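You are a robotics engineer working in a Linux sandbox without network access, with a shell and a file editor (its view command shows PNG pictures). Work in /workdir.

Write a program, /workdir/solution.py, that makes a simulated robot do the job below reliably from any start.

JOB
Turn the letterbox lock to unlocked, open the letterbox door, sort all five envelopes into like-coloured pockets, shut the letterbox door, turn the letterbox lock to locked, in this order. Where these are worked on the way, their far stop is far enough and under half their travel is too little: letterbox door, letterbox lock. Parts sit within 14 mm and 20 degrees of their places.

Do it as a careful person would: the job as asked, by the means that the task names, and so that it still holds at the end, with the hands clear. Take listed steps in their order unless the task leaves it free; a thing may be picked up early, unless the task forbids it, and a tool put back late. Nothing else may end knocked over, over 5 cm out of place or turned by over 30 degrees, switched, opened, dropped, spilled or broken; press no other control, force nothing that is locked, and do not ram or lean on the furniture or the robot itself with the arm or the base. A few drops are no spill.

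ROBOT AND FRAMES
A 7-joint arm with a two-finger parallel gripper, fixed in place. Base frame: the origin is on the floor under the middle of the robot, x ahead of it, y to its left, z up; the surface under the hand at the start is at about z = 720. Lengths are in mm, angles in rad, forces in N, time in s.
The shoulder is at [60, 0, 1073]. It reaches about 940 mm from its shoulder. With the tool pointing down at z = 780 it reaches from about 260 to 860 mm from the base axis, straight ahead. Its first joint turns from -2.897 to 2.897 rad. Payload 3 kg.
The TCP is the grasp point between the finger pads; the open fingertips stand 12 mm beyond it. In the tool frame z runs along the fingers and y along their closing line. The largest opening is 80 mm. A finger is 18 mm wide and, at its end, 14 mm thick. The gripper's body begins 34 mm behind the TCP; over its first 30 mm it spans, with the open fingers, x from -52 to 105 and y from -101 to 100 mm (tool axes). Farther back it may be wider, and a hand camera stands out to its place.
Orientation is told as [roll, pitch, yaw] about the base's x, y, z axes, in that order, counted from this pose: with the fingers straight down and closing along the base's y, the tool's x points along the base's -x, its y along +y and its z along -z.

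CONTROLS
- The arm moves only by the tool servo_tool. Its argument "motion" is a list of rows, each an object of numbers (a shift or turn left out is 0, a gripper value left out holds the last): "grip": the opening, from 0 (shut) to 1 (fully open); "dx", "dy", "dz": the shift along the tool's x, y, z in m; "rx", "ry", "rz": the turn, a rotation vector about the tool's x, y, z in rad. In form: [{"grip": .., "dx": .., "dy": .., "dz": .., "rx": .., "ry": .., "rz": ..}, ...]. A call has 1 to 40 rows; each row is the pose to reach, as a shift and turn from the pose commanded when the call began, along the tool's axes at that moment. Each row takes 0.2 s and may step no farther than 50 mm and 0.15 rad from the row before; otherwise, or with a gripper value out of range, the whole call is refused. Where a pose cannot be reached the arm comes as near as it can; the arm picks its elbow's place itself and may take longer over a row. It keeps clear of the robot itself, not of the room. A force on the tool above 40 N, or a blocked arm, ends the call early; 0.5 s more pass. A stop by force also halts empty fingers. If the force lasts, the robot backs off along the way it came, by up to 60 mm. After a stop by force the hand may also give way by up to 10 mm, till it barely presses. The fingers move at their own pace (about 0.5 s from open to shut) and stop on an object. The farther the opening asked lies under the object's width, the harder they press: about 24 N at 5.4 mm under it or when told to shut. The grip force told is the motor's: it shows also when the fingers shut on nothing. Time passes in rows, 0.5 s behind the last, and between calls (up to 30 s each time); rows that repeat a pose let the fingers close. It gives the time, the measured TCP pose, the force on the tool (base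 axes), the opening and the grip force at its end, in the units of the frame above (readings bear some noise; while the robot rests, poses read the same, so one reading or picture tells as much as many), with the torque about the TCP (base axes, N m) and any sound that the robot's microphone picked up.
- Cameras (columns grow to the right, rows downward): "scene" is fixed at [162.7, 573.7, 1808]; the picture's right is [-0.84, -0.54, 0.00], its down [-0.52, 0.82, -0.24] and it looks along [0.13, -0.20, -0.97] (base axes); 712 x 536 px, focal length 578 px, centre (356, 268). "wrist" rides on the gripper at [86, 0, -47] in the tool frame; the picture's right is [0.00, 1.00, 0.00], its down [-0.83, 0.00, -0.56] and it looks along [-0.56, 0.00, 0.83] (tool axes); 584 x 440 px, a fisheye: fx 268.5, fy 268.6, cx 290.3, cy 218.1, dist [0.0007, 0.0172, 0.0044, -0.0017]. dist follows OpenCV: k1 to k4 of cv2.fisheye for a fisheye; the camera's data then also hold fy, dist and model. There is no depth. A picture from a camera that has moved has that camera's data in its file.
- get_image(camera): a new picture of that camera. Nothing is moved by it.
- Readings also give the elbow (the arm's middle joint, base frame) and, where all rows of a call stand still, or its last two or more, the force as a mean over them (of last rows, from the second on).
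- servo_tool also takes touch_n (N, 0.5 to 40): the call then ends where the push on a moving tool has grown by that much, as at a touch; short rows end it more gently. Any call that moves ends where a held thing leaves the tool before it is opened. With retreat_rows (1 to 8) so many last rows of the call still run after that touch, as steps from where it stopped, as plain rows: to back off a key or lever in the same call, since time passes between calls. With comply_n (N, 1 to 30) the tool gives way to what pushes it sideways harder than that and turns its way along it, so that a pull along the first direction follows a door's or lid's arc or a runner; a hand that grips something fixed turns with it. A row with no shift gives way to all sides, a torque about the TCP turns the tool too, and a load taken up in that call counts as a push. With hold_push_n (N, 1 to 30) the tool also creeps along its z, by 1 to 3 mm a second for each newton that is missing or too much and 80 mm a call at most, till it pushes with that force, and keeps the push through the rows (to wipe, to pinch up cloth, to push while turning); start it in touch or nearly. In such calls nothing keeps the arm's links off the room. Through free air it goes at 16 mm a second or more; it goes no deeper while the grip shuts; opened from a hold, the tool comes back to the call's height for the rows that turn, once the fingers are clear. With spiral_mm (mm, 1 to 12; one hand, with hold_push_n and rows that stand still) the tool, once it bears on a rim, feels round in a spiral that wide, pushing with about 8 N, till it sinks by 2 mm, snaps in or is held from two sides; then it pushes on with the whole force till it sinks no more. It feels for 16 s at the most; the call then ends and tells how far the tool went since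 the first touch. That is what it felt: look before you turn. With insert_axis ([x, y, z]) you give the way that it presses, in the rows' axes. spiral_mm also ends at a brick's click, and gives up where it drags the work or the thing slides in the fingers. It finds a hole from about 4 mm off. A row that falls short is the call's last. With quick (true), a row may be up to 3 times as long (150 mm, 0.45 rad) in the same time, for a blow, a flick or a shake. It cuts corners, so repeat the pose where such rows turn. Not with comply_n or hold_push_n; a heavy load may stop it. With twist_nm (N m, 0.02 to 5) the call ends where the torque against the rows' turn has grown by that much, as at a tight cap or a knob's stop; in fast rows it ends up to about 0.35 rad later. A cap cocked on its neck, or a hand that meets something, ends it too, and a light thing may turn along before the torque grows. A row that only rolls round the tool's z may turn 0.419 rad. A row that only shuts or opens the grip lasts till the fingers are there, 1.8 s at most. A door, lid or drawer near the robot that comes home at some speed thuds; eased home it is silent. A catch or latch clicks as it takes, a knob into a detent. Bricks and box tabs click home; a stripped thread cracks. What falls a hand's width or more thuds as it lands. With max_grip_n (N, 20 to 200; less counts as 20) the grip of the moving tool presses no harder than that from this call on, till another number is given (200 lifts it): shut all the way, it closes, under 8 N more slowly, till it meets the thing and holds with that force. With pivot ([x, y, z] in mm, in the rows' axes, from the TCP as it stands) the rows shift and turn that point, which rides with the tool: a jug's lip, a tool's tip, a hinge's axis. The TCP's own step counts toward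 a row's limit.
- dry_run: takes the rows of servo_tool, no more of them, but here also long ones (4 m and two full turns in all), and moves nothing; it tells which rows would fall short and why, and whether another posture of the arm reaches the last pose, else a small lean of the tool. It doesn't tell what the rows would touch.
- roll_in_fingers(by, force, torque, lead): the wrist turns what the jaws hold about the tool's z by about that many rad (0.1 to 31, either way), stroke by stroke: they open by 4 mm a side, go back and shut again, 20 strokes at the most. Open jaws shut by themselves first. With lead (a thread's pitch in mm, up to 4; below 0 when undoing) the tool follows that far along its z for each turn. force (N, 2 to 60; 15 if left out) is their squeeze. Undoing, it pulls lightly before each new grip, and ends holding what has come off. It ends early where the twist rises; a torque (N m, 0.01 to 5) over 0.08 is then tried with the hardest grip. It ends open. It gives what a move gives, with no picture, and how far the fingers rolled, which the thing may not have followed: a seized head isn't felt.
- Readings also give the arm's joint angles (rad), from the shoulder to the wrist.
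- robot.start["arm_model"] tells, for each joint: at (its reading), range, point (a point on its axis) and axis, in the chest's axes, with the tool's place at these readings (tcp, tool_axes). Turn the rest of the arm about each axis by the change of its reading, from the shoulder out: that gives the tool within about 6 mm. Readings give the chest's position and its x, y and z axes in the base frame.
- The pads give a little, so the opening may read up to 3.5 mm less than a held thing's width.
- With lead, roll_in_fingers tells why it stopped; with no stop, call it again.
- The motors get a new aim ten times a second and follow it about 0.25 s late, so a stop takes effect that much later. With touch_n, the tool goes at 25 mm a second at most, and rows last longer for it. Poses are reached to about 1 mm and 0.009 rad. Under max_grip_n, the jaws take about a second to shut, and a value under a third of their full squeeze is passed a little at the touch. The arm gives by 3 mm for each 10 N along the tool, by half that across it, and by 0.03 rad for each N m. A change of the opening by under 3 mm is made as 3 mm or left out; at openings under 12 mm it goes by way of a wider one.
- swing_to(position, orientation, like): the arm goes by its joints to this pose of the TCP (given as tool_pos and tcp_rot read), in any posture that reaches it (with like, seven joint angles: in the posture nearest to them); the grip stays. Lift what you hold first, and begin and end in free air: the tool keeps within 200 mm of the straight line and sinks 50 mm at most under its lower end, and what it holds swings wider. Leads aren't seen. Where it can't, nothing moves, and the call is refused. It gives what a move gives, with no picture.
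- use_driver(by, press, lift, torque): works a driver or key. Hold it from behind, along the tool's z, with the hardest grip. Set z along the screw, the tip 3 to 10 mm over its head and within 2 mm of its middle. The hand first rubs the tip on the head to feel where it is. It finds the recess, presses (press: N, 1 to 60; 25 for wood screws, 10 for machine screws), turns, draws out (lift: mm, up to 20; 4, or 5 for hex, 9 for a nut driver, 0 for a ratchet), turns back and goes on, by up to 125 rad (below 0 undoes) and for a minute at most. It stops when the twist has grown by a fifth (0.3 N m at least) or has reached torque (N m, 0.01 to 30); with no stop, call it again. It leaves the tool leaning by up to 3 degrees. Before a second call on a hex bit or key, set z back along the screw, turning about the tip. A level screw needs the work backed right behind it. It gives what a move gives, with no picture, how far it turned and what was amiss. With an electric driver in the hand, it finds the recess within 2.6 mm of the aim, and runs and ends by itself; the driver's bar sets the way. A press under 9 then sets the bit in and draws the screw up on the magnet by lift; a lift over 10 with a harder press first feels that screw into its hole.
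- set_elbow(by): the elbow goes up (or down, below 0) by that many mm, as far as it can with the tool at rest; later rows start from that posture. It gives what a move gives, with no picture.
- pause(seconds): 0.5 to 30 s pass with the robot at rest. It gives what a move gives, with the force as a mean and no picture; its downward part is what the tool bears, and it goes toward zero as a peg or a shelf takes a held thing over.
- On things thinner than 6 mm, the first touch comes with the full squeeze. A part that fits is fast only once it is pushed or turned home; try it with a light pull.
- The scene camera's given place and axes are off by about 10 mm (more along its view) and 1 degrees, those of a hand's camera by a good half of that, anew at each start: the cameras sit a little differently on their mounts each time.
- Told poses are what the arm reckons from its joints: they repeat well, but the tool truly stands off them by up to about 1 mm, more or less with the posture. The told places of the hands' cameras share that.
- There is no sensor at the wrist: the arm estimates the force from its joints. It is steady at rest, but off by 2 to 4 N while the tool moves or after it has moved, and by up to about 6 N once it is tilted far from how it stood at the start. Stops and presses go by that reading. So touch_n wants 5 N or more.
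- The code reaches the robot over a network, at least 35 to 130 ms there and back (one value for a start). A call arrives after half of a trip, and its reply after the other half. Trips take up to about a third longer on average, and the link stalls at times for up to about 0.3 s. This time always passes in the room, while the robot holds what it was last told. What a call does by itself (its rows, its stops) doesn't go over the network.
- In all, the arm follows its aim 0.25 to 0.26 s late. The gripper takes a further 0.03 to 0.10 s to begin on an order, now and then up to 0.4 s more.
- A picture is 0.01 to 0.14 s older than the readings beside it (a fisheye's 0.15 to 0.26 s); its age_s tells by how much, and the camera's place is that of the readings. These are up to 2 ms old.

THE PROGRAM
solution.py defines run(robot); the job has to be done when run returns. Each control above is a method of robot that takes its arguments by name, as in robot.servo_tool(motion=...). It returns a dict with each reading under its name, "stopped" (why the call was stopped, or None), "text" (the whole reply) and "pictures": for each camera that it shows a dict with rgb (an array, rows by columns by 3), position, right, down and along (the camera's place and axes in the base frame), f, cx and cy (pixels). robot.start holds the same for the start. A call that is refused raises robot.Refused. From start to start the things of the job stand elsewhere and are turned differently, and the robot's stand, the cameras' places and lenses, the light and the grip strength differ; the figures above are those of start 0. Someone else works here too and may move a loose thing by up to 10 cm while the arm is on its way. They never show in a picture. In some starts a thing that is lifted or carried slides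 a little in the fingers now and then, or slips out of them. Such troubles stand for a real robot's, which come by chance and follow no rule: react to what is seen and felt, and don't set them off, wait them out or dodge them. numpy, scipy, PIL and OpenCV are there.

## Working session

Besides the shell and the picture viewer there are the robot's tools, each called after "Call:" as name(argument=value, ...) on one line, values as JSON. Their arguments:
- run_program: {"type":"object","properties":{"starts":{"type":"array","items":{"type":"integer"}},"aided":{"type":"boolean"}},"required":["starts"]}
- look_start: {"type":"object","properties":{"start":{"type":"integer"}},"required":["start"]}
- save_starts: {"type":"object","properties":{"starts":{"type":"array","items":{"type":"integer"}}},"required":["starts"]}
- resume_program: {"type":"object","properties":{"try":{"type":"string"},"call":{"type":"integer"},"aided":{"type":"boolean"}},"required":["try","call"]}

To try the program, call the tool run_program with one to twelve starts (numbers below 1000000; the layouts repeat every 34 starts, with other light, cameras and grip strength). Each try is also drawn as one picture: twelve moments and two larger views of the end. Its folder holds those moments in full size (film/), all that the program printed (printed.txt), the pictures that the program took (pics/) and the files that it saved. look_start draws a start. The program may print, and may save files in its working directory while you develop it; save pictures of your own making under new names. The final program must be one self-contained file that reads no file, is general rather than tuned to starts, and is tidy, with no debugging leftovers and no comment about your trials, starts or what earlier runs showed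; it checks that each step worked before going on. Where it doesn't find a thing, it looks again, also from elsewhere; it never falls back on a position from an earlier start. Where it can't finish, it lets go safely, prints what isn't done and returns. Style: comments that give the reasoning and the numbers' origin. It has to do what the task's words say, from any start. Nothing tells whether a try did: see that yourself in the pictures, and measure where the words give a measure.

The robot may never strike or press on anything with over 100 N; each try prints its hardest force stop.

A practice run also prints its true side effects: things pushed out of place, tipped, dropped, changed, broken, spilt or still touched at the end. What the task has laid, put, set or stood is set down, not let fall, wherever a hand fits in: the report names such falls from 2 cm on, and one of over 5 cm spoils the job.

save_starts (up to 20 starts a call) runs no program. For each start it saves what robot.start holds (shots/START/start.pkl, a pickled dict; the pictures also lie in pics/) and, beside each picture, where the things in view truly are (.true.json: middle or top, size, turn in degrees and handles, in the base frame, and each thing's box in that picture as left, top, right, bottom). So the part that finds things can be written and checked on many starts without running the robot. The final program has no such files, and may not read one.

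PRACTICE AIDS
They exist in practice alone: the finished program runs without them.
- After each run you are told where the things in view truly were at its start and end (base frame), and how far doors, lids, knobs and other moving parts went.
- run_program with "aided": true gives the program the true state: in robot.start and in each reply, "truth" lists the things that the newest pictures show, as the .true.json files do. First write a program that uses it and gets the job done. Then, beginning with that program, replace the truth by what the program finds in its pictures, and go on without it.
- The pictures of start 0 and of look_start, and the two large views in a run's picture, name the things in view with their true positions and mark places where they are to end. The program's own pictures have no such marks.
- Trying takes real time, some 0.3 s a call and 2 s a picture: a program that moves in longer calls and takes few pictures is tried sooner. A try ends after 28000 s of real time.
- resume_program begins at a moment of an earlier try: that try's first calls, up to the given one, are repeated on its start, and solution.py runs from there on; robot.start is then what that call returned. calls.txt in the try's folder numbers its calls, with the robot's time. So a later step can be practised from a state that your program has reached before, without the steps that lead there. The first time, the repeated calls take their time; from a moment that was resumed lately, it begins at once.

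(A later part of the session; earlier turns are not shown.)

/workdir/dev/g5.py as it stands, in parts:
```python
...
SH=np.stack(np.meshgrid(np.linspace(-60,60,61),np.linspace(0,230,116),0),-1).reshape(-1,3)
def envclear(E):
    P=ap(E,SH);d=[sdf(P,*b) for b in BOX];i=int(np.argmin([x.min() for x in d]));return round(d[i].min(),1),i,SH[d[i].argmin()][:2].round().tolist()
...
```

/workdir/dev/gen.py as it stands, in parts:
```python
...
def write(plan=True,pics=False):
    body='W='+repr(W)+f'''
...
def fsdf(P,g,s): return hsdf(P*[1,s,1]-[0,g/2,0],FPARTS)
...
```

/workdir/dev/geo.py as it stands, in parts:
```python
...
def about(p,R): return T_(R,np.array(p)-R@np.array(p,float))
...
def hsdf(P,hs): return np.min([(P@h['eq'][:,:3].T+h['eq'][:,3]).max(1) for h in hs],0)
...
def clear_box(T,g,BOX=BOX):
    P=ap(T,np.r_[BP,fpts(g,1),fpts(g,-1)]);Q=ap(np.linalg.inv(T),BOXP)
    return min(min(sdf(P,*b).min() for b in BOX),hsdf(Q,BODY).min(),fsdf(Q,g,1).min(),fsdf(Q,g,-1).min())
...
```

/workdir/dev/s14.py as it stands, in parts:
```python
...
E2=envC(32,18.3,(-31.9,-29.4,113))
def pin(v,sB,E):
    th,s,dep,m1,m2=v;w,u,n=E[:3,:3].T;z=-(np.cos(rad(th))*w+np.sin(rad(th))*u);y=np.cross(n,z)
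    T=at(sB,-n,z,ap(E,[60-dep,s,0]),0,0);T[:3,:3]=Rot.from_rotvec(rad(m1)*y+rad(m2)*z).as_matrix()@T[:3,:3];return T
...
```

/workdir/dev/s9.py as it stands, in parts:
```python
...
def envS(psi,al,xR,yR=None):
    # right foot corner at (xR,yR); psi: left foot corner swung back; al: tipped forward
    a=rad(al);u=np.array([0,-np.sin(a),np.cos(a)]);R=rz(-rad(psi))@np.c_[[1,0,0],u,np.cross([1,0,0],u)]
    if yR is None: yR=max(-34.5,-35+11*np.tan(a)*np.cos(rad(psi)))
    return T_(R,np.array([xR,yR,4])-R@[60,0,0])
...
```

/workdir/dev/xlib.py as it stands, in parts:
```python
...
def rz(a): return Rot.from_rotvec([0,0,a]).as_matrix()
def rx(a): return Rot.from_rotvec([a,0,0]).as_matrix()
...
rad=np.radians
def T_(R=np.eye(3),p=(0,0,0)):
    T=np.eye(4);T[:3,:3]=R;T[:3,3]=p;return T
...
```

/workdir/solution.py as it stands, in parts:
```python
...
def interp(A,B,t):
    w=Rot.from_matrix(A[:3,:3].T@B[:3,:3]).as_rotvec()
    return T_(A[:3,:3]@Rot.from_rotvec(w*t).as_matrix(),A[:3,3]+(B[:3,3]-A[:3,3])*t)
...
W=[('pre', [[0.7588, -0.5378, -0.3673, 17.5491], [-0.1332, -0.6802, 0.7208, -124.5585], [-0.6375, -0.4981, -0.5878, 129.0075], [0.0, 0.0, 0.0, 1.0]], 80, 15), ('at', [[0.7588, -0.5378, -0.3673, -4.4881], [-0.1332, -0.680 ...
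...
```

```bash
cd /workdir/dev; cat gen.py geo.py geo2.py g4.py g5.py g6.py
```

```text
src=open('/workdir/dev/s3.py').read().split("if __name__")[0];exec(src)
W=[]
def add(tag,T,g=80,step=5):
    W.append((tag,T.round(4).tolist(),g,step));print(tag,round(clear_box(T,g),1))
def write(plan=True,pics=False):
    body='W='+repr(W)+f'''
def run(robot):
    x=X(robot);B=T_(rz(rad(-118)),[711,258,720]);x.box=lambda:B
    x.thing=lambda n:{{'sorting rack':T_(rz(rad(162)),[697,-77,720]),'letter stand':T_(rz(rad(-66)),[419,-88,720])}}[n];x.truth['letter stand']=1
    x.show=lambda tag='':0
    def st(tag):
        e=x.truth['brown envelope'];b=x.truth.get('letterbox',dict(centre=0,yaw=0));print(tag,'env',((np.array(e['centre'])-B[:3,3])@B[:3,:3]).round(1),e['yaw'],e['tilt'],e['foot_top_z'],'box',b['centre'],b['yaw'],'op',x.last['opening'],'t',x.last['time_s'])
    Ts=[B@np.array(w[1]) for w in W]
    if {plan}: reach(x,Ts,world(x,112),world(x,box=False))
    for (tag,_,g,step),T in zip(W,Ts):
        x.go(T,step=step,turn=step*0.008,tag=tag,grip=g)
        if {pics}: x.pic()
        st(tag)
    x.pic();x.pic('scene');st('end')
'''
    open('/workdir/solution.py','w').write(''.join(open(f'/workdir/dev/{n}.py').read() for n in('xlib','kin','xplan'))+body)
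def hook(v,E):
    z=E[:3,:3].T@toolR(*v[:3])[:,2];return np.degrees(np.arctan2(-z[0],-z[2]))
def depth(v,sB,E):
    T,g=pose(v,sB,E);q=ap(np.linalg.inv(T)@E,np.linspace((60,0,0),(60,230,0),461));d=fsdf(q,g,sB);c=q[d.argmin()];return c
FPARTS=[hull(ring(9,0,14.5,12)+ring(9,0,14.5,-6)),hull(ring(9,7.5,16,-6)+ring(9,16.5,26,-21)),hull(ring(11,11,26.5,-21)+ring(11,11,26.5,-36))]
FP=np.concatenate([edge_pts(h,4) for h in FPARTS])
def fsdf(P,g,s): return hsdf(P*[1,s,1]-[0,g/2,0],FPARTS)
def cross(T,g,sB,E):
    # finger B in the envelope's frame: (least x where it crosses the sheet, least x of the pad, gap of the pad behind the sheet where it overhangs)
    M=np.linalg.inv(E)@T;xs=[]
    for h in FPARTS:
        P=ap(M,(h['P']+[0,g/2,0])*[1,sB,1])
        for a,b in h['ed']:
            if P[a,2]*P[b,2]<0: xs.append(P[a,0]+(P[b,0]-P[a,0])*P[a,2]/(P[a,2]-P[b,2]))
    P=ap(M,(FPARTS[0]['P']+[0,g/2,0])*[1,sB,1]);k=4+P[4:,0].argmin() 
    return min(xs) if xs else 999,P[:,0].min(),P[k]
def barb(yaw,pitch,roll,s,E,g=80,sB=-1,behind=2.5,ov=0):
    # the pad's leading rear corner lies 'behind' the sheet and 'ov' inside its edge
    R=toolR(rad(yaw),rad(pitch),rad(roll));T=T_(R);k=cross(T,g,sB,E)[2]
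    T[:3,3]+=E[:3,:3]@(np.array([60-ov,s,-behind])-k);return T
def report(T,g,sB,E):
    Ei=np.linalg.inv(E)@T;Q=ap(np.linalg.inv(Ei),EP)
    ce=min(signed_env(ap(Ei,BP)).min(),hsdf(Q,BODY).min());cA=min(signed_env(ap(Ei,fpts(g,-sB))).min(),fsdf(Q,g,-sB).min())
    c=cross(T,g,sB,E);return np.array([clear_box(T,g),ce,cA,c[0]-60,60-c[1]])
exec(open('/workdir/dev/vis.py').read())
from scipy.spatial import ConvexHull
import itertools
def hull(P):
    P=np.array(P,float);h=ConvexHull(P);eq=np.unique(h.equations.round(6),axis=0)
    E={}
    for s,e in zip(h.simplices,h.equations):
        for a,b in itertools.combinations(sorted(s),2): E.setdefault((a,b),[]).append(e)
    ed=[k for k,v in E.items() if np.abs(v[0]-v[1]).max()>1e-4]
    return dict(P=P,eq=eq,ed=ed)
def edge_pts(h,step):
    return np.concatenate([np.linspace(h['P'][a],h['P'][b],int(np.linalg.norm(h['P'][a]-h['P'][b])/step)+2) for a,b in h['ed']])
def cub(lo,hi): return [p for p in itertools.product(*zip(lo,hi))]
def ring(x,y0,y1,z): return [(i*x,j,z) for i in(-1,1) for j in(y0,y1)]
BODY=[hull(ring(17,-96,95,-34)+ring(21,-101,100,-42)+ring(31,-100,100,-100)+ring(28,-100,100,-120)),
 hull(cub((-52,-16,-78),(-25,16,-43))),
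 hull([(x,y,z) for x,z in((74,-58),(96,-42),(116,-68),(95,-84)) for y in(-14,14)]),
 hull([(x,y,z) for x,z in((30,-90),(30,-102),(85,-67),(85,-79)) for y in(-5,5)]),
 hull([(r*np.cos(a),r*np.sin(a),z) for a in np.arange(10)*np.pi/5 for r,z in((46,-108),(52,-260))])]
FING=hull(ring(9,0,14,12)+ring(9,0,14,-6)+ring(10.5,0,26,-23)+ring(10.5,0,26,-36))
BP=np.concatenate([edge_pts(h,9) for h in BODY]);FP=edge_pts(FING,4)
H=np.array([-86,-44.7,0])
def about(p,R): return T_(R,np.array(p)-R@np.array(p,float))
def boxparts(ang=110):
    I=np.eye(4);D=about(H,rz(-rad(ang)));o=[]
    for s in(-1,1):
        o+=[(I,sorted((s*92,s*108)),(-50,-35),(0,292)),(I,sorted((s*104,s*108)),(-50,50),(0,292)),(I,sorted((s*92,s*108)),(35,50),(0,292))]
    o+=[(I,(-108,108),(-50,-35),(0,15)),(I,(-108,108),(-50,-35),(277,292)),(I,(-108,108),(47,60),(0,292)),(I,(-108,108),(-50,50),(288,292)),(I,(-108,108),(35,50),(0,15)),(I,(-108,108),(-50,50),(0,4)),(I,(-999,999),(-999,999),(-50,0))]
    o+=[(D,(-92.5,92.5),(-50,-39),(14,278)),(D,(-80,80),(-45,-22),(245,275)),(D,(49,69),(-45,-20),(90,153))]
    return [(np.linalg.inv(T@T_(p=np.mean([x,y,z],1))),np.diff([x,y,z],axis=1)[:,0]/2) for T,x,y,z in o]
BOX=boxparts()
def sdf(P,Ti,h):
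    d=np.abs(ap(Ti,P))-h;return np.linalg.norm(np.maximum(d,0),axis=-1)+np.minimum(d.max(-1),0)
BOXP=np.concatenate([np.linspace((x,y,15),(x,y,277),45) for x,y in((92,-35),(92,-50),(104,-48),(-79,-42))]+[np.linspace((-92,y,z),(92,y,z),30) for y in(-35,-50) for z in(15,277)])
def fpts(g,s): return (FP+[0,g/2,0])*[1,s,1]
def hsdf(P,hs): return np.min([(P@h['eq'][:,:3].T+h['eq'][:,3]).max(1) for h in hs],0)
def fsdf(P,g,s): return hsdf(P*[1,s,1]-[0,g/2,0],[FING])
def clear_box(T,g,BOX=BOX):
    P=ap(T,np.r_[BP,fpts(g,1),fpts(g,-1)]);Q=ap(np.linalg.inv(T),BOXP)
    return min(min(sdf(P,*b).min() for b in BOX),hsdf(Q,BODY).min(),fsdf(Q,g,1).min(),fsdf(Q,g,-1).min())
def envT(al,x0=8,psi=0):
    # origin: foot middle; x across, y along the length, z = front normal ; al>0 tipped forward
    a=rad(al);u=np.array([0,-np.sin(a),np.cos(a)]);y=-33 if al<=8 else -34.5+11*np.tan(a)
    return T_(rz(psi)@np.c_[[1,0,0],u,np.cross([1,0,0],u)],[x0,y,4])
EP=np.concatenate([np.linspace((x,0,0),(x,230,0),78) for x in(-60,60)]+[np.linspace((-60,230,0),(60,230,0),41)])
def signed_env(P):
    # distance of a convex body's points to the sheet, negative by how far it pokes through the outline
    d=np.c_[np.abs(P[:,0])-60,np.abs(P[:,1]-115)-115];out=d.max(1)
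    return np.where(out<0,P[:,2],np.hypot(np.maximum(d,0).sum(1),P[:,2]))
def draw(T,g,E,name=None,BOX=BOX):
    ims=[]
    for V in(np.array([[1,0,0],[0,0,-1.]]),np.array([[1,0,0],[0,-1,0.]]),np.array([[0,1,0],[0,0,-1.]])):
        im=np.full((400,400,3),255,np.uint8);o=np.array([180,380]) if V[0,0] and V[1,2] else (np.array([180,70]) if V[0,0] else np.array([330,380]))
        def ln(a,b,c): cv2.line(im,tuple((V@a+o).astype(int)),tuple((V@b+o).astype(int)),c,1,cv2.LINE_AA)
        for Ti,h in BOX:
            if h[0]>500: continue
            hh=hull(cub(-h,h));P=ap(np.linalg.inv(Ti),hh['P'])
            for a,b in hh['ed']: ln(P[a],P[b],(190,190,190))
        for h in BODY:
            P=ap(T,h['P'])
            for a,b in h['ed']: ln(P[a],P[b],(200,80,0))
        for s,c in((1,(0,0,255)),(-1,(0,160,0))):
            P=ap(T,(FING['P']+[0,g/2,0])*[1,s,1])
            for a,b in FING['ed']: ln(P[a],P[b],c)
        P=ap(E,[(-60,0,0),(60,0,0),(60,230,0),(-60,230,0)])
        for i in range(4): ln(P[i],P[i-1],(0,130,200))
        ims.append(im)
    return np.vstack(ims)
exec(open('/workdir/dev/gen.py').read())
sym=lambda *P:[(i*x,y,z) for x,y,z in P for i in(-1,1)]
BODY=[hull(sym((17,-96,-34),(17,95,-34),(18.5,-103,-43),(19,101,-43),(19,97,-90),(19,85,-109),(25,-99,-95),(25,-88,-109),(31.5,0,-97),(31.5,0,-111),(22,22,-111),(6,101,-90),(6,100,-118))),
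 hull(cub((-52,-16,-78),(-25,16,-43))),
 hull([(x,y,z) for x,z in((74,-58),(96,-42),(116,-68),(95,-84)) for y in(-14,14)]),
 hull([(x,y,z) for x,z in((30,-90),(30,-102),(85,-67),(85,-79)) for y in(-5,5)]),
 hull([(r*np.cos(a),r*np.sin(a),z) for a in np.arange(10)*np.pi/5 for r,z in((45,-111),(50,-260))]),
 hull(sym((28,-92,-111),(28,-92,-130),(40,-25,-111),(40,-25,-150)))]
BP=np.concatenate([edge_pts(h,8) for h in BODY])
def envF(al,xr):
    # foot at the lip; past 10 deg the lip's edge levers it back
    a=rad(al);y=max(-33,-34.5+11*np.tan(a));u=np.array([0,-np.sin(a),np.cos(a)])
    return T_(np.c_[[1,0,0],u,np.cross([1,0,0],u)],[xr-60,y,4])
BPD=np.concatenate([edge_pts(h,3) for h in BODY[:4]]);FPD=np.concatenate([edge_pts(h,1.5) for h in FPARTS])
EPD=np.concatenate([np.linspace((x,0,0),(x,230,0),154) for x in(-60,60)]+[np.linspace((-60,230,0),(60,230,0),81)])
def touch(T,g,sB,E):
    M=np.linalg.inv(E)@T;Q=ap(np.linalg.inv(M),EPD);o={}
    for n,P,d in(('body',BPD,hsdf(Q,BODY)),('A',(FPD+[0,g/2,0])*[1,-sB,1],fsdf(Q,g,-sB)),('B',(FPD+[0,g/2,0])*[1,sB,1],fsdf(Q,g,sB))):
        P=ap(M,P);e=np.hypot(np.hypot(np.maximum(np.abs(P[:,0])-60,0),np.maximum(np.abs(P[:,1]-115)-115,0)),P[:,2])
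        o[n]=(e.min(),P[e.argmin(),:2]) if e.min()<d.min() else (d.min(),EPD[d.argmin(),:2])
    return o
def rest(T,g,sB,xr,al):
    # let it lean forward from al till it meets the hand
    for _ in range(200):
        o=touch(T,g,sB,envF(al,xr));n=min(o,key=lambda k:o[k][0])
        o2=touch(T,g,sB,envF(al+.3,xr));f=[k for k in o if o2[k][0]<0.7 and o2[k][0]<o[k][0]]
        if f: return al,f[0],o[f[0]][1].round(),{k:round(v[0],1) for k,v in o.items()}
        al+=0.3 if o[n][0]<3 else min(3,o[n][0]/5)
        if al>70: break
    return al,'FALLS',None,None
def tool(c,z): c=unit(c);z=unit(np.array(z,float)-c*(c@z));return c,z
def at(sB,c,z,tip,which,g):
    # hand with closing axis c (toward B), fingers z, and the pad centre of finger which (+1 B, -1 A, 0 TCP) at tip
    c,z=tool(c,z);y=c*sB;R=np.c_[np.cross(y,z),y,z];return T_(R,np.array(tip)-which*c*g/2)
def ypr(T,sB):
    z=T[:3,2];yaw=np.arctan2(-z[0],z[1]);p=np.arcsin(-z[2]);M=toolR(yaw,p,0).T@T[:3,:3];return np.degrees([yaw,p,np.arctan2(M[1,0],M[0,0])]).round()
def who(T,g=80,n=3):
    P0=np.r_[BP,fpts(g,1),fpts(g,-1)];P=ap(T,P0);o=[]
    for i,b in enumerate(BOX):
        d=sdf(P,*b);k=d.argmin();o.append((round(float(d[k]),1),i,P0[k].round().tolist(),P[k].round().tolist()))
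    Q=ap(np.linalg.inv(T),BOXP);d=hsdf(Q,BODY);k=d.argmin();o.append((round(float(d[k]),1),'edge',Q[k].round().tolist(),BOXP[k].round().tolist()))
    return sorted(o,key=lambda t:t[0])[:n]
exec(open('/workdir/dev/s12.py').read().split("def evs")[0].replace("int(sys.argv[1])","-1"))
K=[]
A,E=side(-26,38,-98,128,68,7,4)
K+=[('pre',T_(p=(-8,0,0))@A@T_(p=(0,0,-130)),80,20,None),('near',T_(p=(-6,0,0))@A@T_(p=(0,0,-16)),80,10,E),('out',A@T_(p=(0,0,-12)),80,4,E),('beside',A,80,4,E)]
for v in((-22,42,-85,128,54,8),(-16,47,-75,128,42,9),(-8,51,-66,130,31,9)):
    T,E=side(*v);K.append((f'push{v[4]}',T,80,4,E))
K.append(('deep',barb(-2,52,-63,134,E,80,sB,4,-2),80,4,E))
K.append(('seat',barb(4,52,-60,134,E,80,sB,4,6),80,4,E))
for psi,al,v in((0,-10,(6,43,-59,135,7)),(0,1,(10,36,-57,134,7)),(8,None,(16,36,-49,133,8)),(16,None,(23,36,-40,132,10)),(25,None,(28,36,-34,132,10)),(31,None,(32,36,-33,132,10)),(34,None,(34,36,-33,132,10))):
    if al is None: al,xR=state2(psi,max(-89-psi*.8,-103),-37)
    else: xR=31
    E=envS(psi,al,xR);K.append((f'pull{psi}_{al:.0f}',barb(*v[:4],E,80,sB,1.5,v[4]),80,8,E))
K.append(('off',T_(p=E[:3,0]*5-E[:3,2]*3)@K[-1][1]@T_(p=(0,0,-35)),80,5,E))
K.append(('away',K[-1][1]@T_(p=(0,0,-70)),80,10,E))
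if __name__=='__main__':
  for i,(n,T,g,st,e) in enumerate(K):
    cb=min(clear_box(interp(K[i-1][1],T,t),g) for t in np.linspace(0,1,9)) if i else 99
    print(n,ypr(T,sB),T[:3,3].round(1),round(g),'path',round(cb,1),report(T,g,sB,e).round(1) if e is not None else '', e[:3,3]+115*e[:3,1] if e is not None else '')
    W.append((n,T.round(4).tolist(),g,st))
  write(True,True)
exec(open('/workdir/dev/s14.py').read().rsplit("if __name__",1)[0])
SH=np.stack(np.meshgrid(np.linspace(-60,60,61),np.linspace(0,230,116),0),-1).reshape(-1,3)
def envclear(E):
    P=ap(E,SH);d=[sdf(P,*b) for b in BOX];i=int(np.argmin([x.min() for x in d]));return round(d[i].min(),1),i,SH[d[i].argmin()][:2].round().tolist()
def held(v,sB,E): return np.linalg.inv(pin(np.r_[v[:3],0,0],sB,E))@E
def psial(E): n=-E[:3,2];return np.degrees([np.arctan2(n[0],n[1]),np.arcsin(n[2])]).round()
if __name__=='__main__':
  for sB,v in((-1,(50.4,191.8,4.3,15,5.2)),(-1,(48.4,144.9,6.1,17.7,-10.8)),(1,(48.8,174.4,6.3,10.4,-5.5)),(-1,(26,220.6,.7,12.6,-1.2))):
    T=pin(v,sB,E2);Hd=held(v,sB,E2);E=T@Hd;print(sB,psial(E),'LF,RF,TL,TR',ap(E,[(-60,0,0),(60,0,0),(-60,230,0),(60,230,0)]).round().tolist(),envclear(E))
exec(open('/workdir/dev/g5.py').read().rsplit("if __name__",1)[0])
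sB=-1;v=(50.4,191.8,4.3,15,5.2);T=pin(v,sB,E2);Hd=held(v,sB,E2);w=E2[:3,0]
K=[('pre',T_(p=(15,-15,0))@T@T_(p=(0,0,-70)),24,15),('near',T@T_(p=(0,0,-35)),24,8),('at',T,24,4),('g12',T,12,4),('shut',T,0,4),('shut',T,0,4)]
for d in((6,-13,3),(12,-26,6),(25,-40,12),(45,-65,18),(80,-110,25),(110,-170,40)): K.append((f'out{d[1]}',T_(p=d)@T,0,8))
for i,(n,T,g,st) in enumerate(K):
    cb=min(clear_box(interp(K[i-1][1],T,t),g) for t in np.linspace(0,1,9)) if i else 99
    Q=ap(np.linalg.inv(T)@E2,SH)
    print(n,ypr(T,sB),T[:3,3].round(1),round(g),'path',round(cb,1),envclear(T@Hd) if g==0 else np.round([hsdf(Q,BODY).min(),fsdf(Q,g,1).min(),fsdf(Q,g,-1).min()],1))
    W.append((n,T.round(4).tolist(),g,st))
write(False,True)
s=open('/workdir/solution.py').read().replace("tag=tag,grip=g)","tag=tag,grip=g,max_grip_n=20)").replace("e['foot_top_z'],'box',b['centre'],b['yaw']","e['foot_top_z'],'box',b['centre'],b['yaw'],b.get('tilt'),x.last['grasp_force']");open('/workdir/solution.py','w').write(s)
```

View /workdir/start0/pics/000_scene.png

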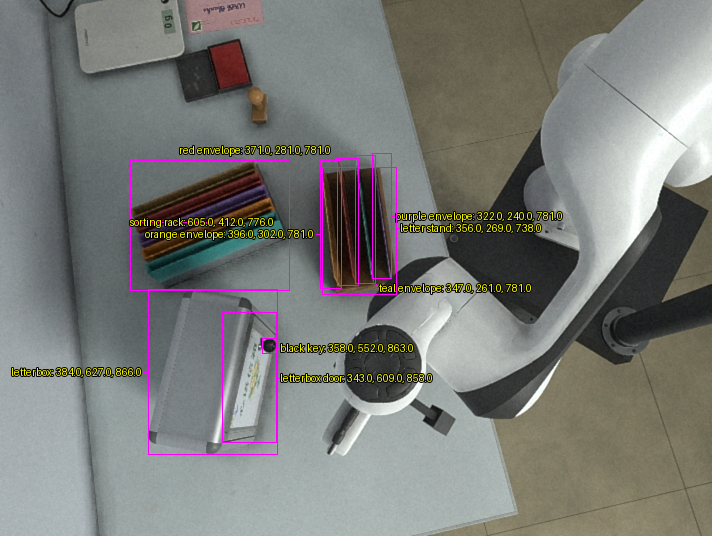

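```bash
cd /workdir; ls runs/018_start32 runs/018_start32/* | head -80; cat runs/018_start32/printed.txt | tail -40 | cut -c1-250
```

```text
runs/018_start32/calls.txt
runs/018_start32/film.png
runs/018_start32/printed.txt
runs/018_start32/solution.py
runs/018_start32/x_00_wrist.pkl
runs/018_start32/x_00_wrist.png
runs/018_start32/x_01_wrist.pkl
runs/018_start32/x_01_wrist.png
runs/018_start32/x_02_wrist.pkl
runs/018_start32/x_02_wrist.png
runs/018_start32/x_03_wrist.pkl
runs/018_start32/x_03_wrist.png
runs/018_start32/x_04_wrist.pkl
runs/018_start32/x_04_wrist.png
runs/018_start32/x_05_wrist.pkl
runs/018_start32/x_05_wrist.png
runs/018_start32/x_06_wrist.pkl
runs/018_start32/x_06_wrist.png
runs/018_start32/x_07_wrist.pkl
runs/018_start32/x_07_wrist.png
runs/018_start32/x_08_wrist.pkl
runs/018_start32/x_08_wrist.png
runs/018_start32/x_09_wrist.pkl
runs/018_start32/x_09_wrist.png
runs/018_start32/x_10_wrist.pkl
runs/018_start32/x_10_wrist.png
runs/018_start32/x_11_wrist.pkl
runs/018_start32/x_11_wrist.png
runs/018_start32/x_12_wrist.pkl
runs/018_start32/x_12_wrist.png
runs/018_start32/x_13_wrist.pkl
runs/018_start32/x_13_wrist.png
runs/018_start32/x_14_wrist.pkl
runs/018_start32/x_14_wrist.png
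runs/018_start32/x_15_scene.pkl
runs/018_start32/x_15_scene.png

runs/018_start32:
calls.txt
film
film.png
pics
printed.txt
solution.py
x_00_wrist.pkl
x_00_wrist.png
x_01_wrist.pkl
x_01_wrist.png
x_02_wrist.pkl
x_02_wrist.png
x_03_wrist.pkl
x_03_wrist.png
x_04_wrist.pkl
x_04_wrist.png
x_05_wrist.pkl
x_05_wrist.png
x_06_wrist.pkl
x_06_wrist.png
x_07_wrist.pkl
x_07_wrist.png
x_08_wrist.pkl
x_08_wrist.png
x_09_wrist.pkl
x_09_wrist.png
x_10_wrist.pkl
x_10_wrist.png
x_11_wrist.pkl
x_11_wrist.png
x_12_wrist.pkl
x_12_wrist.png
x_13_wrist.pkl
x_13_wrist.png
x_14_wrist.pkl
x_14_wrist.png
x_15_scene.pkl
x_15_scene.png

runs/018_start32/film:
00_89s.png
01_89s.png
pre env [-31.9 -29.4 113. ] -60.0 108 [724.0, 942.0] box [711.0, 258.0, 866.0] -118.0 op 80.0 t 90.4
at env [-32.8 -29.9 113. ] -60.0 108 [724.0, 942.0] box [711.0, 258.0, 866.0] -118.0 op 80.0 t 93.9
p1.5l0 env [-33.2 -31.3 112. ] -60.0 109 [723.0, 942.0] box [711.0, 258.0, 866.0] -118.0 op 80.0 t 95.0
p3l0 env [-33.6 -32.6 112. ] -60.0 109 [723.0, 941.0] box [711.0, 258.0, 866.0] -118.0 op 80.0 t 96.0
p3.5l4 env [-34.5 -33.1 112. ] -60.0 109 [723.0, 941.0] box [711.0, 258.0, 866.0] -118.0 op 80.0 t 97.2
p4l8 env [-34.5 -33.1 112. ] -60.0 109 [723.0, 940.0] box [711.0, 258.0, 866.0] -118.0 op 80.0 t 98.4
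p4.5l12 env [-34. -34. 111.] -60.0 109 [723.0, 940.0] box [711.0, 258.0, 866.0] -118.0 op 80.0 t 99.6
p5l16 env [-34.5 -33.1 112. ] -60.0 109 [723.0, 940.0] box [711.0, 258.0, 866.0] -118.0 op 80.0 t 100.8
p6l20 env [-34.9 -34.4 111. ] -60.0 109 [722.0, 940.0] box [711.0, 258.0, 866.0] -118.0 op 80.0 t 101.9
p8l24 env [-35.3 -35.8 110. ] -60.0 110 [722.0, 939.0] box [711.0, 258.0, 866.0] -118.0 op 80.0 t 103.2
p14l26 env [-37.9 -39.4 108. ] -60.0 111 [721.0, 936.0] box [711.0, 258.0, 866.0] -118.0 op 80.0 t 104.4
p20l26 env [-40.9 -44.4 106. ] -60.0 112 [719.0, 932.0] box [711.0, 258.0, 866.0] -118.0 op 80.0 t 105.6
off env [-21.5 -34.1 117. ] -55.0 113 [725.0, 948.0] box [711.0, 258.0, 866.0] -118.0 op 80.0 t 108.0
away env [-19.7 -35.4 116. ] -52.0 113 [724.0, 948.0] box [711.0, 258.0, 866.0] -118.0 op 80.0 t 110.2
end env [-19.7 -35.4 116. ] -52.0 113 [724.0, 948.0] box [711.0, 258.0, 866.0] -118.0 op 80.0 t 110.2
```

```bash
cd /workdir/dev; cat s14.py; cat s9.py | head -20; cat s12.py | head -20; cat s3.py | head -20; cat xplan.py; cat kin.py
```

```text
exec(open('/workdir/dev/s9.py').read().split("if __name__")[0])
def envC(psi,al,c):
    E=envS(psi,al,0);E[:3,3]=np.array(c)-115*E[:3,1];return E
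E2=envC(32,18.3,(-31.9,-29.4,113))
def pin(v,sB,E):
    th,s,dep,m1,m2=v;w,u,n=E[:3,:3].T;z=-(np.cos(rad(th))*w+np.sin(rad(th))*u);y=np.cross(n,z)
    T=at(sB,-n,z,ap(E,[60-dep,s,0]),0,0);T[:3,:3]=Rot.from_rotvec(rad(m1)*y+rad(m2)*z).as_matrix()@T[:3,:3];return T
G=np.stack(np.meshgrid(np.linspace(-8.5,8.5,12),0,np.linspace(-5.5,11.5,12)),-1).reshape(-1,3)
def evp(v,sB,E):
    T=pin(v,sB,E);Q=ap(np.linalg.inv(T)@E,EPD);P=ap(np.linalg.inv(E)@T,G)
    return clear_box(T,16),hsdf(Q,BODY).min(),np.clip(np.minimum(60-P[:,0],230-P[:,1])/1.5+.5,0,1).mean()
def cost(v,sB,E,a):
    cb,ce,ar=evp(v,sB,E);return np.hypot(v[3],v[4])+4*max(0,2-cb)+4*max(0,3-ce)+100*max(0,a-ar)
if __name__=='__main__':
  sB=int(sys.argv[1])
  for a in(0.35,0.7):
    for v in((25,228,2,10,0),(50,185,4,10,0),(65,140,2,10,0),(10,200,2,20,0)):
        v=np.array(v,float)
        for _ in range(2): r=minimize(cost,v,args=(sB,E2,a),method='Nelder-Mead',options=dict(maxfev=350,initial_simplex=np.r_[[v],v+np.diag([6,-8,3,4,4])]));v=r.x
        T=pin(v,sB,E2);print(sB,a,v.round(1),np.round(evp(v,sB,E2),2),ypr(T,sB),T[:3,3].round(),who(T,16,1),flush=True)
exec(open('/workdir/dev/geo2.py').read())
def envS(psi,al,xR,yR=None):
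    # right foot corner at (xR,yR); psi: left foot corner swung back; al: tipped forward
    a=rad(al);u=np.array([0,-np.sin(a),np.cos(a)]);R=rz(-rad(psi))@np.c_[[1,0,0],u,np.cross([1,0,0],u)]
    if yR is None: yR=max(-34.5,-35+11*np.tan(a)*np.cos(rad(psi)))
    return T_(R,np.array([xR,yR,4])-R@[60,0,0])
def state2(psi,xTL,yTL=-36):
    al=np.degrees(np.arcsin((120*np.sin(rad(psi))+3)/(230*np.cos(rad(psi)))))
    for _ in range(30):
        c=ap(envS(psi,al,0),[-60,230,0]);al+=(c[1]-yTL)/4
    return al,xTL-c[0]
if __name__=='__main__':
  for psi in(20,25,30,33):
    for xTL in(-103,-85):
        al,xR=state2(psi,xTL);E=envS(psi,al,xR);w,u,n=E[:3,:3].T
        print('psi',psi,'al',round(al,1),'xR',round(xR),'TR',ap(E,[60,230,0]).round(),'LF',ap(E,[-60,0,0]).round())
        for sB in(1,-1):
            best=[]
            for th in range(-30,121,10):
                for s in(120,150,180,200,215,222):
exec(open('/workdir/dev/s9.py').read().split("if __name__")[0])
sB=int(sys.argv[1])
def side(yaw,pitch,roll,s,xr,dep,gap=0):
    E=envF(-20,xr);E[1,3]=-31.6;T=T_(toolR(*rad(np.array([yaw,pitch,roll]))));P=ap(np.linalg.inv(E)@T,(FPARTS[0]['P']+[0,40,0])*[1,sB,1]);k=P[P[:4,0].argmin()]
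    T[:3,3]+=E[:3,:3]@(np.array([60,s,-dep])-k);c=cross(T,80,sB,E)[0]
    if dep>0: T[0,3]+=60-c
    T[0,3]+=gap;return T,E
def evs(v,xr,dep,gap):
    T,E=side(*v,xr,dep,gap);r=report(T,80,sB,E)
    P=ap(np.linalg.inv(E)@T,(FPARTS[0]['P']+[0,40,0])*[1,sB,1]);return np.r_[r[:3],-P[:,2].min()]
def cost(v,xr,dep,gap,ref):
    cb,ce,cA,d=evs(v,xr,dep,gap)
    return -min(cb,ce+3,cA+3,14)+max(0,37-v[1])+0.002*np.sum((v-ref)**2)
rng=np.random.default_rng(0);ref=np.array([11,47,135,130.]) if sB>0 else np.array([4,53,-57,130.])
for xr,dep,gap in((31,9,0),(42,9,0),(54,8,0),(68,7,4)):
    res=[]
    for k in range(3):
        v=ref+rng.normal(0,1,4)*[6,3,10,8]*(k>0)
        r=minimize(cost,v,args=(xr,dep,gap,ref),method='Nelder-Mead',options=dict(maxfev=300,initial_simplex=np.r_[[v],v+np.diag([-6,4,-8,10])]));res.append((r.fun,r.x))
    res.sort(key=lambda t:t[0]);ref=res[0][1];print(sB,xr,ref.round(),evs(ref,xr,dep,gap).round(1),flush=True)
exec(open('/workdir/dev/geo.py').read())
from scipy.optimize import minimize
import sys
def envY(psi,xr,yr=-33,al=None):
    p=rad(psi);w=np.array([np.cos(p),-np.sin(p),0]);b=np.array([np.sin(p),np.cos(p),0]);R=np.array([xr,yr,4.]);Lf=R-120*w
    s=(46-Lf[1])/b[1]/230 if al is None else -np.sin(rad(al))
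    u=b*s+np.array([0,0,np.sqrt(1-s*s)]);return T_(np.c_[w,u,np.cross(w,u)],R-60*w)
def toolR(yaw,pitch,roll): return rz(yaw)@rx(-pitch)@np.c_[[0,0,-1],[-1,0,0],[0,1,0]]@rz(roll)
LINE=np.linspace((60,0,0),(60,230,0),154)
def pose(v,sB,E):
    R=toolR(*v[:3]);g=np.clip(v[5],0,80);tip=ap(E,[60+14,v[3],-v[4]]);T=T_(R,tip-R@[0,sB*(g/2+7),12]);line=ap(E,LINE)
    for i in range(5):
        d=fsdf(ap(np.linalg.inv(T),line),g,sB).min();T[:3,3]-=E[:3,0]*np.clip(d,-10,10)
    return T,g
def ev(v,sB,E):
    T,g=pose(v,sB,E);Ei=np.linalg.inv(E)@T;Q=ap(np.linalg.inv(Ei),EP)
    ce=min(signed_env(ap(Ei,BP)).min(),hsdf(Q,BODY).min());cA=min(signed_env(ap(Ei,fpts(g,-sB))).min(),fsdf(Q,g,-sB).min())
    P=ap(Ei,fpts(g,sB));ov=np.minimum(60-P[:,0],-P[:,2]*2).max()
    T2=T_(p=E[:3,0]*3)@T
    return min(clear_box(T,g),clear_box(T2,g)),ce,cA,ov
K=np.array([59,-68,143.]);H=np.array([-86,-44.7,0])
turn=lambda a:about(K,ry(rad(a)));door=lambda a:about(H,rz(-rad(a)))
def world(x,ang=0,box=True):
    ob=[block(T_(),(-2000,-2000,0),(2000,2000,720)),block(x.thing('sorting rack'),(-128,-86,0),(128,86,125))]
    if 'letter stand' in x.truth: ob.append(block(x.thing('letter stand'),(-118,-58,0),(118,62,116)))
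    if box:
        B=x.box();ob+=[block(B,(-108,-50,0),(108,50,292)),block(B@door(ang),(-86,-52,16),(86,-38,262)),block(B@door(ang),(45,-75,130),(73,-20,156))]
    return ob
def jline(a,b,step=0.04):
    n=int(np.abs(b-a).max()/step)+2;return a+(b-a)*np.linspace(0,1,n)[:,None]
def route(a,b,ob,extra=None):
    need=min(25,gap(a,ob,extra)[0]-2,gap(b,ob,extra)[0]-2)
    free=lambda u,v:gap(jline(u,v),ob,extra).min()>=need
    if free(a,b): return [b]
    rng=np.random.default_rng(1);best=None
    for sg in(0.2,0.4,0.7,1.0,1.4):
        for i in range(150):
            v=np.clip((a+b)/2+rng.normal(0,sg,7),QLIM[:,0]+.1,QLIM[:,1]-.1)
            L=np.linalg.norm(v-a)+np.linalg.norm(v-b)
            if (best is None or L<best[0]) and gap(v,ob,extra)[0]>40 and free(a,v) and free(v,b): best=(L,v)
        if best: return [best[1],b]
    raise RuntimeError('no route')
def joints_to(x,b,ob,extra=None):
    a=np.array(x.last['joint angles'])
    for v in route(a,b,ob,extra):
        n=int(np.abs(v-a).max()/0.7)+1
        for i in range(n):
            q=a+(v-a)*(i+1)/n;x.swing(links(q)[0,8],q);e=np.abs(q-x.last['joint angles']).max()
            if e>0.05: print('   joint error',e)
        a=v
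def reach(x,Ts,ob,ob2=None,extra=None):
    r=postures(Ts,ob if ob2 is None else ob2,200,extra);q0=np.array(x.last['joint angles'])
    r.sort(key=lambda t:-t[0]+0.1*np.linalg.norm(t[4][0]-q0));print('posture',np.round(r[0][:4],2),r[0][4][0].round(2),r[0][4][-1].round(2))
    joints_to(x,r[0][4][0],ob,extra)
def tr(x,*n):
    x.note(x.r.get_image(camera='wrist')) if 0 else None
    for k in n:
        t=x.truth.get(k,{});print('    ',k,{a:t[a] for a in('centre','yaw','tilt','now','foot_top_z') if a in t})
# ---- arm model
DH=((0,333,0),(0,0,-1),(0,316,1),(82.5,0,1),(-82.5,384,-1),(0,0,1),(88,0,1))
Q_SIGN=np.array([1,1,1,-1,1,-1,1.]);Q_ZERO=np.array([0,0,0,0,0,np.pi,np.pi/4])
QLIM=np.array([[-2.86234, 2.86234], [-1.72788, 1.72788], [-2.86234, 2.86234], [0.10472, 3.03687], [-2.86234, 2.86234], [-0.57596, 3.12414], [-3.64774, 2.07694]])
FOOT=T_(p=(60,0,740))
FLANGE=T_(rz(-np.pi/4+np.pi),(0,0,207))
def links(q):
    q=np.atleast_2d(q);th=q*Q_SIGN+Q_ZERO;n=len(q)
    F=np.empty((n,9,4,4));F[:,0]=FOOT
    c,s=np.cos(th),np.sin(th);A=np.zeros((n,4,4));A[:,3,3]=1
    for i,(a,d,sa) in enumerate(DH):
        ca=1-abs(sa)
        A[:,0,0]=c[:,i];A[:,0,1]=-s[:,i];A[:,0,3]=a
        A[:,1,0]=s[:,i]*ca;A[:,1,1]=c[:,i]*ca;A[:,1,2]=-sa;A[:,1,3]=-sa*d
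        A[:,2,0]=s[:,i]*sa;A[:,2,1]=c[:,i]*sa;A[:,2,2]=ca;A[:,2,3]=ca*d
        F[:,i+1]=F[:,i]@A
    F[:,8]=F[:,7]@FLANGE
    return F
def logR(R):
    v=np.stack([R[...,2,1]-R[...,1,2],R[...,0,2]-R[...,2,0],R[...,1,0]-R[...,0,1]],-1)/2
    s=np.linalg.norm(v,axis=-1);a=np.arctan2(s,(np.trace(R,axis1=-2,axis2=-1)-1)/2)
    return v*(a/np.maximum(s,1e-9))[...,None]
def jac(F):
    z=F[:,1:8,:3,2]*Q_SIGN[None,:,None];r=F[:,8:9,:3,3]-F[:,1:8,:3,3]
    return np.concatenate([np.cross(z,r)/300,z],2).transpose(0,2,1)
def ik(T,q,iters=30,margin=0.05):
    q=np.array(np.atleast_2d(q),float)
    for i in range(iters+1):
        F=links(q);e=np.c_[(T[...,:3,3]-F[:,8,:3,3])/300,logR(T[...,:3,:3]@F[:,8,:3,:3].transpose(0,2,1))]
        err=np.linalg.norm(e,axis=1)
        if i==iters or err.max()<1e-3: break
        J=jac(F);lam=1e-4+0.03*err[:,None,None]**2
        dq=(J.transpose(0,2,1)@np.linalg.solve(J@J.transpose(0,2,1)+lam*np.eye(6),e[...,None]))[...,0]
        dq*=np.minimum(1,0.5/np.maximum(np.abs(dq).max(1),1e-9))[:,None]
        q=np.clip(q+dq,QLIM[:,0]+margin,QLIM[:,1]-margin)
    return q,err<4e-3
SPH=[(0,0,0,60,95),(0,-70,0,50,80),(1,0,-80,0,60),(1,0,-30,0,60),(1,0,0,-120,60),(1,0,0,-170,60),
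(2,0,0,30,60),(2,0,0,80,60),(2,0,-120,0,60),(2,0,-170,0,60),
(3,0,0,-60,55),(3,0,0,-100,60),(3,80,60,0,55),(3,80,20,0,55),
(4,0,0,20,55),(4,0,0,60,55),(4,-80,95,0,60),(4,-80,60,0,55),
(5,0,55,0,55),(5,0,80,0,50),(5,0,0,-220,60),(5,0,45,-175,50),(5,0,75,-135,38),(5,0,88,-95,36),(5,0,92,-55,38),
(6,0,0,0,52),(6,45,10,0,50),(6,88,35,0,50),(6,88,-15,0,48),
(7,0,0,70,46),(7,25,45,82,25),(7,45,25,82,25),(7,42,62,85,22),(7,62,42,85,22)]
SPH+=[(8,0,y,-58,25) for y in(-78,-47,-16,16,47,78)]+[(8,0,y,-94,32) for y in(-72,-36,0,36,72)]
SPH+=[(8,87,0,-49,22),(8,58,0,-72,14),(8,-38,0,-50,19)]
SPH+=[(8,0,y,z,r) for y in(-44,-15,15,44) for z,r in((0,14),(-22,20))]
SPH=np.array(SPH,float);SL=SPH[:,0].astype(int)
def spheres(F,extra=None):
    S=SPH if extra is None else np.r_[SPH,np.c_[np.full(len(extra),8),extra]]
    G=F[:,S[:,0].astype(int)];return np.einsum('nsij,sj->nsi',G[...,:3,:3],S[:,1:4])+G[...,:3,3],S[:,4],S[:,0]
def gap(q,obst,extra=None,detail=False):
    P,r,l=spheres(links(q),extra);m=l>=3;out=[]
    for T,h in obst:
        d=np.abs((P[:,m]-T[:3,3])@T[:3,:3])-h
        out.append((np.linalg.norm(np.maximum(d,0),axis=2)+np.minimum(d.max(2),0)-r[m]).min(1))
    a=l<=2;b=l>=5
    out.append((np.linalg.norm(P[:,a,None]-P[:,None,b],axis=3)-r[a,None]-r[None,b]).min((1,2))-15)
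    a=(l==5)&(np.arange(len(l))>=20)|(l==4);b=l==8
    out.append((np.linalg.norm(P[:,a,None]-P[:,None,b],axis=3)-r[a,None]-r[None,b]).min((1,2))+10)
    return np.array(out).T if detail else np.min(out,0)
def block(F,lo,hi): lo=np.array(lo,float);hi=np.array(hi,float);return F@T_(p=(lo+hi)/2),(hi-lo)/2
def seeds(n,rng=np.random.default_rng(0)): return rng.uniform(QLIM[:,0],QLIM[:,1],(n,7))
def track(Ts,q):
    Q=[];ok=np.ones(len(q),bool)
    for T in Ts:
        q2,o=ik(T,q,8);ok&=o&(np.abs(q2-q).max(1)<0.45);q=q2;Q.append(q)
    return np.array(Q).transpose(1,0,2),ok
def about(p,R): return T_(R,np.array(p)-R@np.array(p,float))
def postures(Ts,obst,n=150,extra=None):
    q,ok=ik(Ts[0],seeds(n),40,0.15);q=q[ok]
    if not len(q): return []
    Q,ok=track(Ts,q);Q=Q[ok]
    if not len(Q): return []
    g=gap(Q.reshape(-1,7),obst,extra).reshape(len(Q),-1).min(1)
    m=np.minimum(Q-QLIM[:,0],QLIM[:,1]-Q).min((1,2))
    sv=np.linalg.svd(jac(links(Q.reshape(-1,7))),compute_uv=False)[:,-1].reshape(len(Q),-1).min(1)
    sc=np.minimum(g,40)/40+np.minimum(m,0.4)/0.4+np.minimum(sv,0.2)/0.2-5*(g<5)
    return [(sc[i],g[i],m[i],sv[i],Q[i]) for i in np.argsort(-sc)]
```

```bash
cd /workdir/dev
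cat > s16.py <<'E'
exec(open('/workdir/dev/s14.py').read().rsplit("if __name__",1)[0])
def bent(E,de,s0=230,back=0): return E@about((0,s0,0),rx(rad(de)))@T_(p=(0,0,-back))
if __name__=='__main__':
  for sB in(-1,1):
    for de in(0,10,20,30,40):
      for m in (0,6):
        o=[]
        for th in(20,30,40,50,60,70,80,90):
            Es=bent(E2,de);dep=10*np.cos(rad(th))*0.8+ 8*np.sin(rad(th));s=230-(8*np.cos(rad(th))+8*np.sin(rad(th)))
            T=pin((th,s,dep,0,0),sB,Es);T[:3,:3]=rz(-rad(m))@T[:3,:3]
            o.append(f'{clear_box(T,20):5.0f}/{ypr(T,sB)[1]:3.0f}')
        print(sB,de,m,*o)
E
python s16.py
```

```text
-1 0 0   -11/ 19   -13/ 28   -17/ 38   -20/ 47   -17/ 55   -15/ 63   -13/ 69   -13/ 72
-1 0 6    -6/ 19    -9/ 28   -13/ 38   -17/ 47   -16/ 55   -13/ 63   -12/ 69   -12/ 72
-1 10 0   -12/ 18   -14/ 26   -15/ 34   -11/ 42    -7/ 50    -5/ 56    -6/ 60    -5/ 62
-1 10 6    -9/ 18   -10/ 26   -10/ 34    -7/ 42    -7/ 50    -5/ 56    -6/ 60    -4/ 62
-1 20 0   -11/ 16    -7/ 23    -6/ 30    -7/ 37    -2/ 43     1/ 48    -3/ 51    -5/ 52
-1 20 6    -5/ 16    -3/ 23    -3/ 30    -2/ 37     0/ 43     1/ 48    -1/ 51    -5/ 52
-1 30 0    -7/ 13    -4/ 19     0/ 25     5/ 31    10/ 35    10/ 39     8/ 41     2/ 42
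-1 30 6     0/ 13     3/ 19     6/ 25    10/ 31    13/ 35    11/ 39     8/ 41    -3/ 42
-1 40 0     5/ 10    10/ 15    15/ 20    19/ 24    23/ 27    22/ 30    13/ 31     1/ 32
-1 40 6    10/ 10    15/ 15    20/ 20    23/ 24    23/ 27    17/ 30     6/ 31    -7/ 32
1 0 0   -10/ 19   -11/ 28   -17/ 38   -20/ 47   -17/ 55   -15/ 63   -13/ 69   -13/ 72
1 0 6    -5/ 19    -8/ 28   -12/ 38   -16/ 47   -16/ 55   -13/ 63   -12/ 69   -12/ 72
1 10 0   -12/ 18   -14/ 26   -15/ 34   -11/ 42    -7/ 50    -4/ 56    -9/ 60   -11/ 62
1 10 6    -7/ 18    -8/ 26    -8/ 34    -7/ 42    -6/ 50    -6/ 56    -9/ 60    -9/ 62
1 20 0   -11/ 16    -7/ 23    -6/ 30    -7/ 37    -4/ 43    -9/ 48   -11/ 51   -10/ 52
1 20 6    -4/ 16    -3/ 23    -2/ 30    -1/ 37    -4/ 43   -10/ 48   -10/ 51    -9/ 52
1 30 0    -6/ 13    -3/ 19     0/ 25     1/ 31   -11/ 35    -9/ 39   -11/ 41   -10/ 42
1 30 6     1/ 13     4/ 19     7/ 25    -4/ 31   -10/ 35    -9/ 39   -11/ 41   -11/ 42
1 40 0     5/ 10    10/ 15    15/ 20    -3/ 24   -10/ 27   -11/ 30   -11/ 31   -11/ 32
1 40 6    11/ 10    15/ 15     7/ 20   -11/ 24    -8/ 27   -10/ 30   -11/ 31   -11/ 32
```

```bash
cd /workdir/dev; cat > g8.py <<'E'
exec(open('/workdir/dev/s16.py').read().rsplit("if __name__",1)[0])
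exec(open('/workdir/dev/g5.py').read().split('\n',1)[1].rsplit("if __name__",1)[0])
sB=-1;th=62;Es=bent(E2,30,back=2);T=pin((th,219,11,0,0),sB,Es);Hd=np.linalg.inv(T)@Es
def holdat(psi,al,p):
    R=envS(psi,al,0)[:3,:3]@Hd[:3,:3].T;return T_(R,p)
p0=T[:3,3];w=E2[:3,0]
K=[('pre',T_(p=(5,-15,0))@T@T_(p=(0,0,-70)),34,15),('near',T@T_(p=(0,0,-35)),34,8),('at',T,34,4),('g20',T,20,4),('g12',T,12,4),('shut',T,0,4),('shut',T,0,4)]
for psi,al,d in((32,48,(15,-9,2)),(30,46,(30,-19,4)),(26,42,(38,-32,6)),(20,38,(44,-48,8)),(14,35,(50,-70,8)),(10,35,(54,-110,8)),(10,35,(60,-170,8))): K.append((f'out{d[1]}',holdat(psi,al,p0+d),0,8))
for i,(n,T,g,st) in enumerate(K):
    cb=min(clear_box(interp(K[i-1][1],T,t),g) for t in np.linspace(0,1,9)) if i else 99
    Q=ap(np.linalg.inv(T)@E2,SH)
    print(n,ypr(T,sB),T[:3,3].round(1),round(g),'path',round(cb,1),(envclear(T@Hd),ap(T@Hd,[(-60,0,0),(60,0,0),(-60,230,0)]).round().tolist()) if g==0 else np.round([hsdf(Q,BODY).min(),fsdf(Q,g,1).min(),fsdf(Q,g,-1).min()],1))
    W.append((n,T.round(4).tolist(),g,st))
write(False,True)
s=open('/workdir/solution.py').read().replace("tag=tag,grip=g)","tag=tag,grip=g,max_grip_n=20)").replace("e['foot_top_z'],'box',b['centre'],b['yaw']","e['foot_top_z'],'box',b['centre'],b['yaw'],b.get('tilt'),x.last['grasp_force']");open('/workdir/solution.py','w').write(s)
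E
python g8.py
```

```text
pre [  3.  36. -67.] [   4.  -149.4  257.5] 34 path 99 [101.5  55.5  55.5]
near [  3.  36. -67.] [  -2.7 -106.2  236.9] 34 path 25.5 [54.1 12.7 19. ]
at [  3.  36. -67.] [ -4.4 -77.9 216.4] 34 path 9.8 [19.1  0.7 18. ]
g20 [  3.  36. -67.] [ -4.4 -77.9 216.4] 20 path 9.8 [19.1 -3.5 12. ]
g12 [  3.  36. -67.] [ -4.4 -77.9 216.4] 12 path 9.8 [19.1 -5.9  8. ]
shut [  3.  36. -67.] [ -4.4 -77.9 216.4] 0 path 9.8 ((np.float64(-6.5), 8, [46.0, 14.0]), [[-10.0, 119.0, 71.0], [92.0, 55.0, 71.0], [-101.0, -27.0, 224.0]])
shut [  3.  36. -67.] [ -4.4 -77.9 216.4] 0 path 9.8 ((np.float64(-6.5), 8, [46.0, 14.0]), [[-10.0, 119.0, 71.0], [92.0, 55.0, 71.0], [-101.0, -27.0, 224.0]])
out-9 [  4.  36. -67.] [ 10.6 -86.9 218.4] 0 path 9.8 ((np.float64(-7.4), 5, [56.0, 8.0]), [[4.0, 109.0, 72.0], [106.0, 45.0, 72.0], [-86.0, -36.0, 226.0]])
out-19 [  6.  38. -66.] [ 25.6 -96.9 220.4] 0 path 17.8 ((np.float64(-7.0), 5, [44.0, 0.0]), [[10.0, 94.0, 68.0], [114.0, 34.0, 68.0], [-73.0, -49.0, 228.0]])
out-32 [ 12.  41. -62.] [  33.6 -109.9  222.4] 0 path 22.3 ((np.float64(-6.5), 8, [-48.0, 18.0]), [[-0.0, 70.0, 60.0], [108.0, 17.0, 60.0], [-68.0, -69.0, 231.0]])
out-48 [ 21.  44. -59.] [  39.6 -125.9  224.4] 0 path 25.1 ((np.float64(7.2), 3, [60.0, 52.0]), [[-17.0, 38.0, 52.0], [96.0, -3.0, 52.0], [-65.0, -95.0, 233.0]])
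out-70 [ 29.  46. -56.] [  45.6 -147.9  224.4] 0 path 29.5 ((np.float64(6.7), 3, [60.0, 8.0]), [[-30.0, 0.0, 45.0], [87.0, -29.0, 45.0], [-62.0, -128.0, 233.0]])
out-110 [ 33.  46. -56.] [  49.6 -187.9  224.4] 0 path 41.1 ((np.float64(18.8), 3, [60.0, 0.0]), [[-36.0, -45.0, 45.0], [82.0, -66.0, 45.0], [-59.0, -175.0, 233.0]])
out-170 [ 33.  46. -56.] [  55.6 -247.9  224.4] 0 path 70.8 ((np.float64(45.0), 12, [-60.0, 0.0]), [[-30.0, -105.0, 45.0], [88.0, -126.0, 45.0], [-53.0, -235.0, 233.0]])
```

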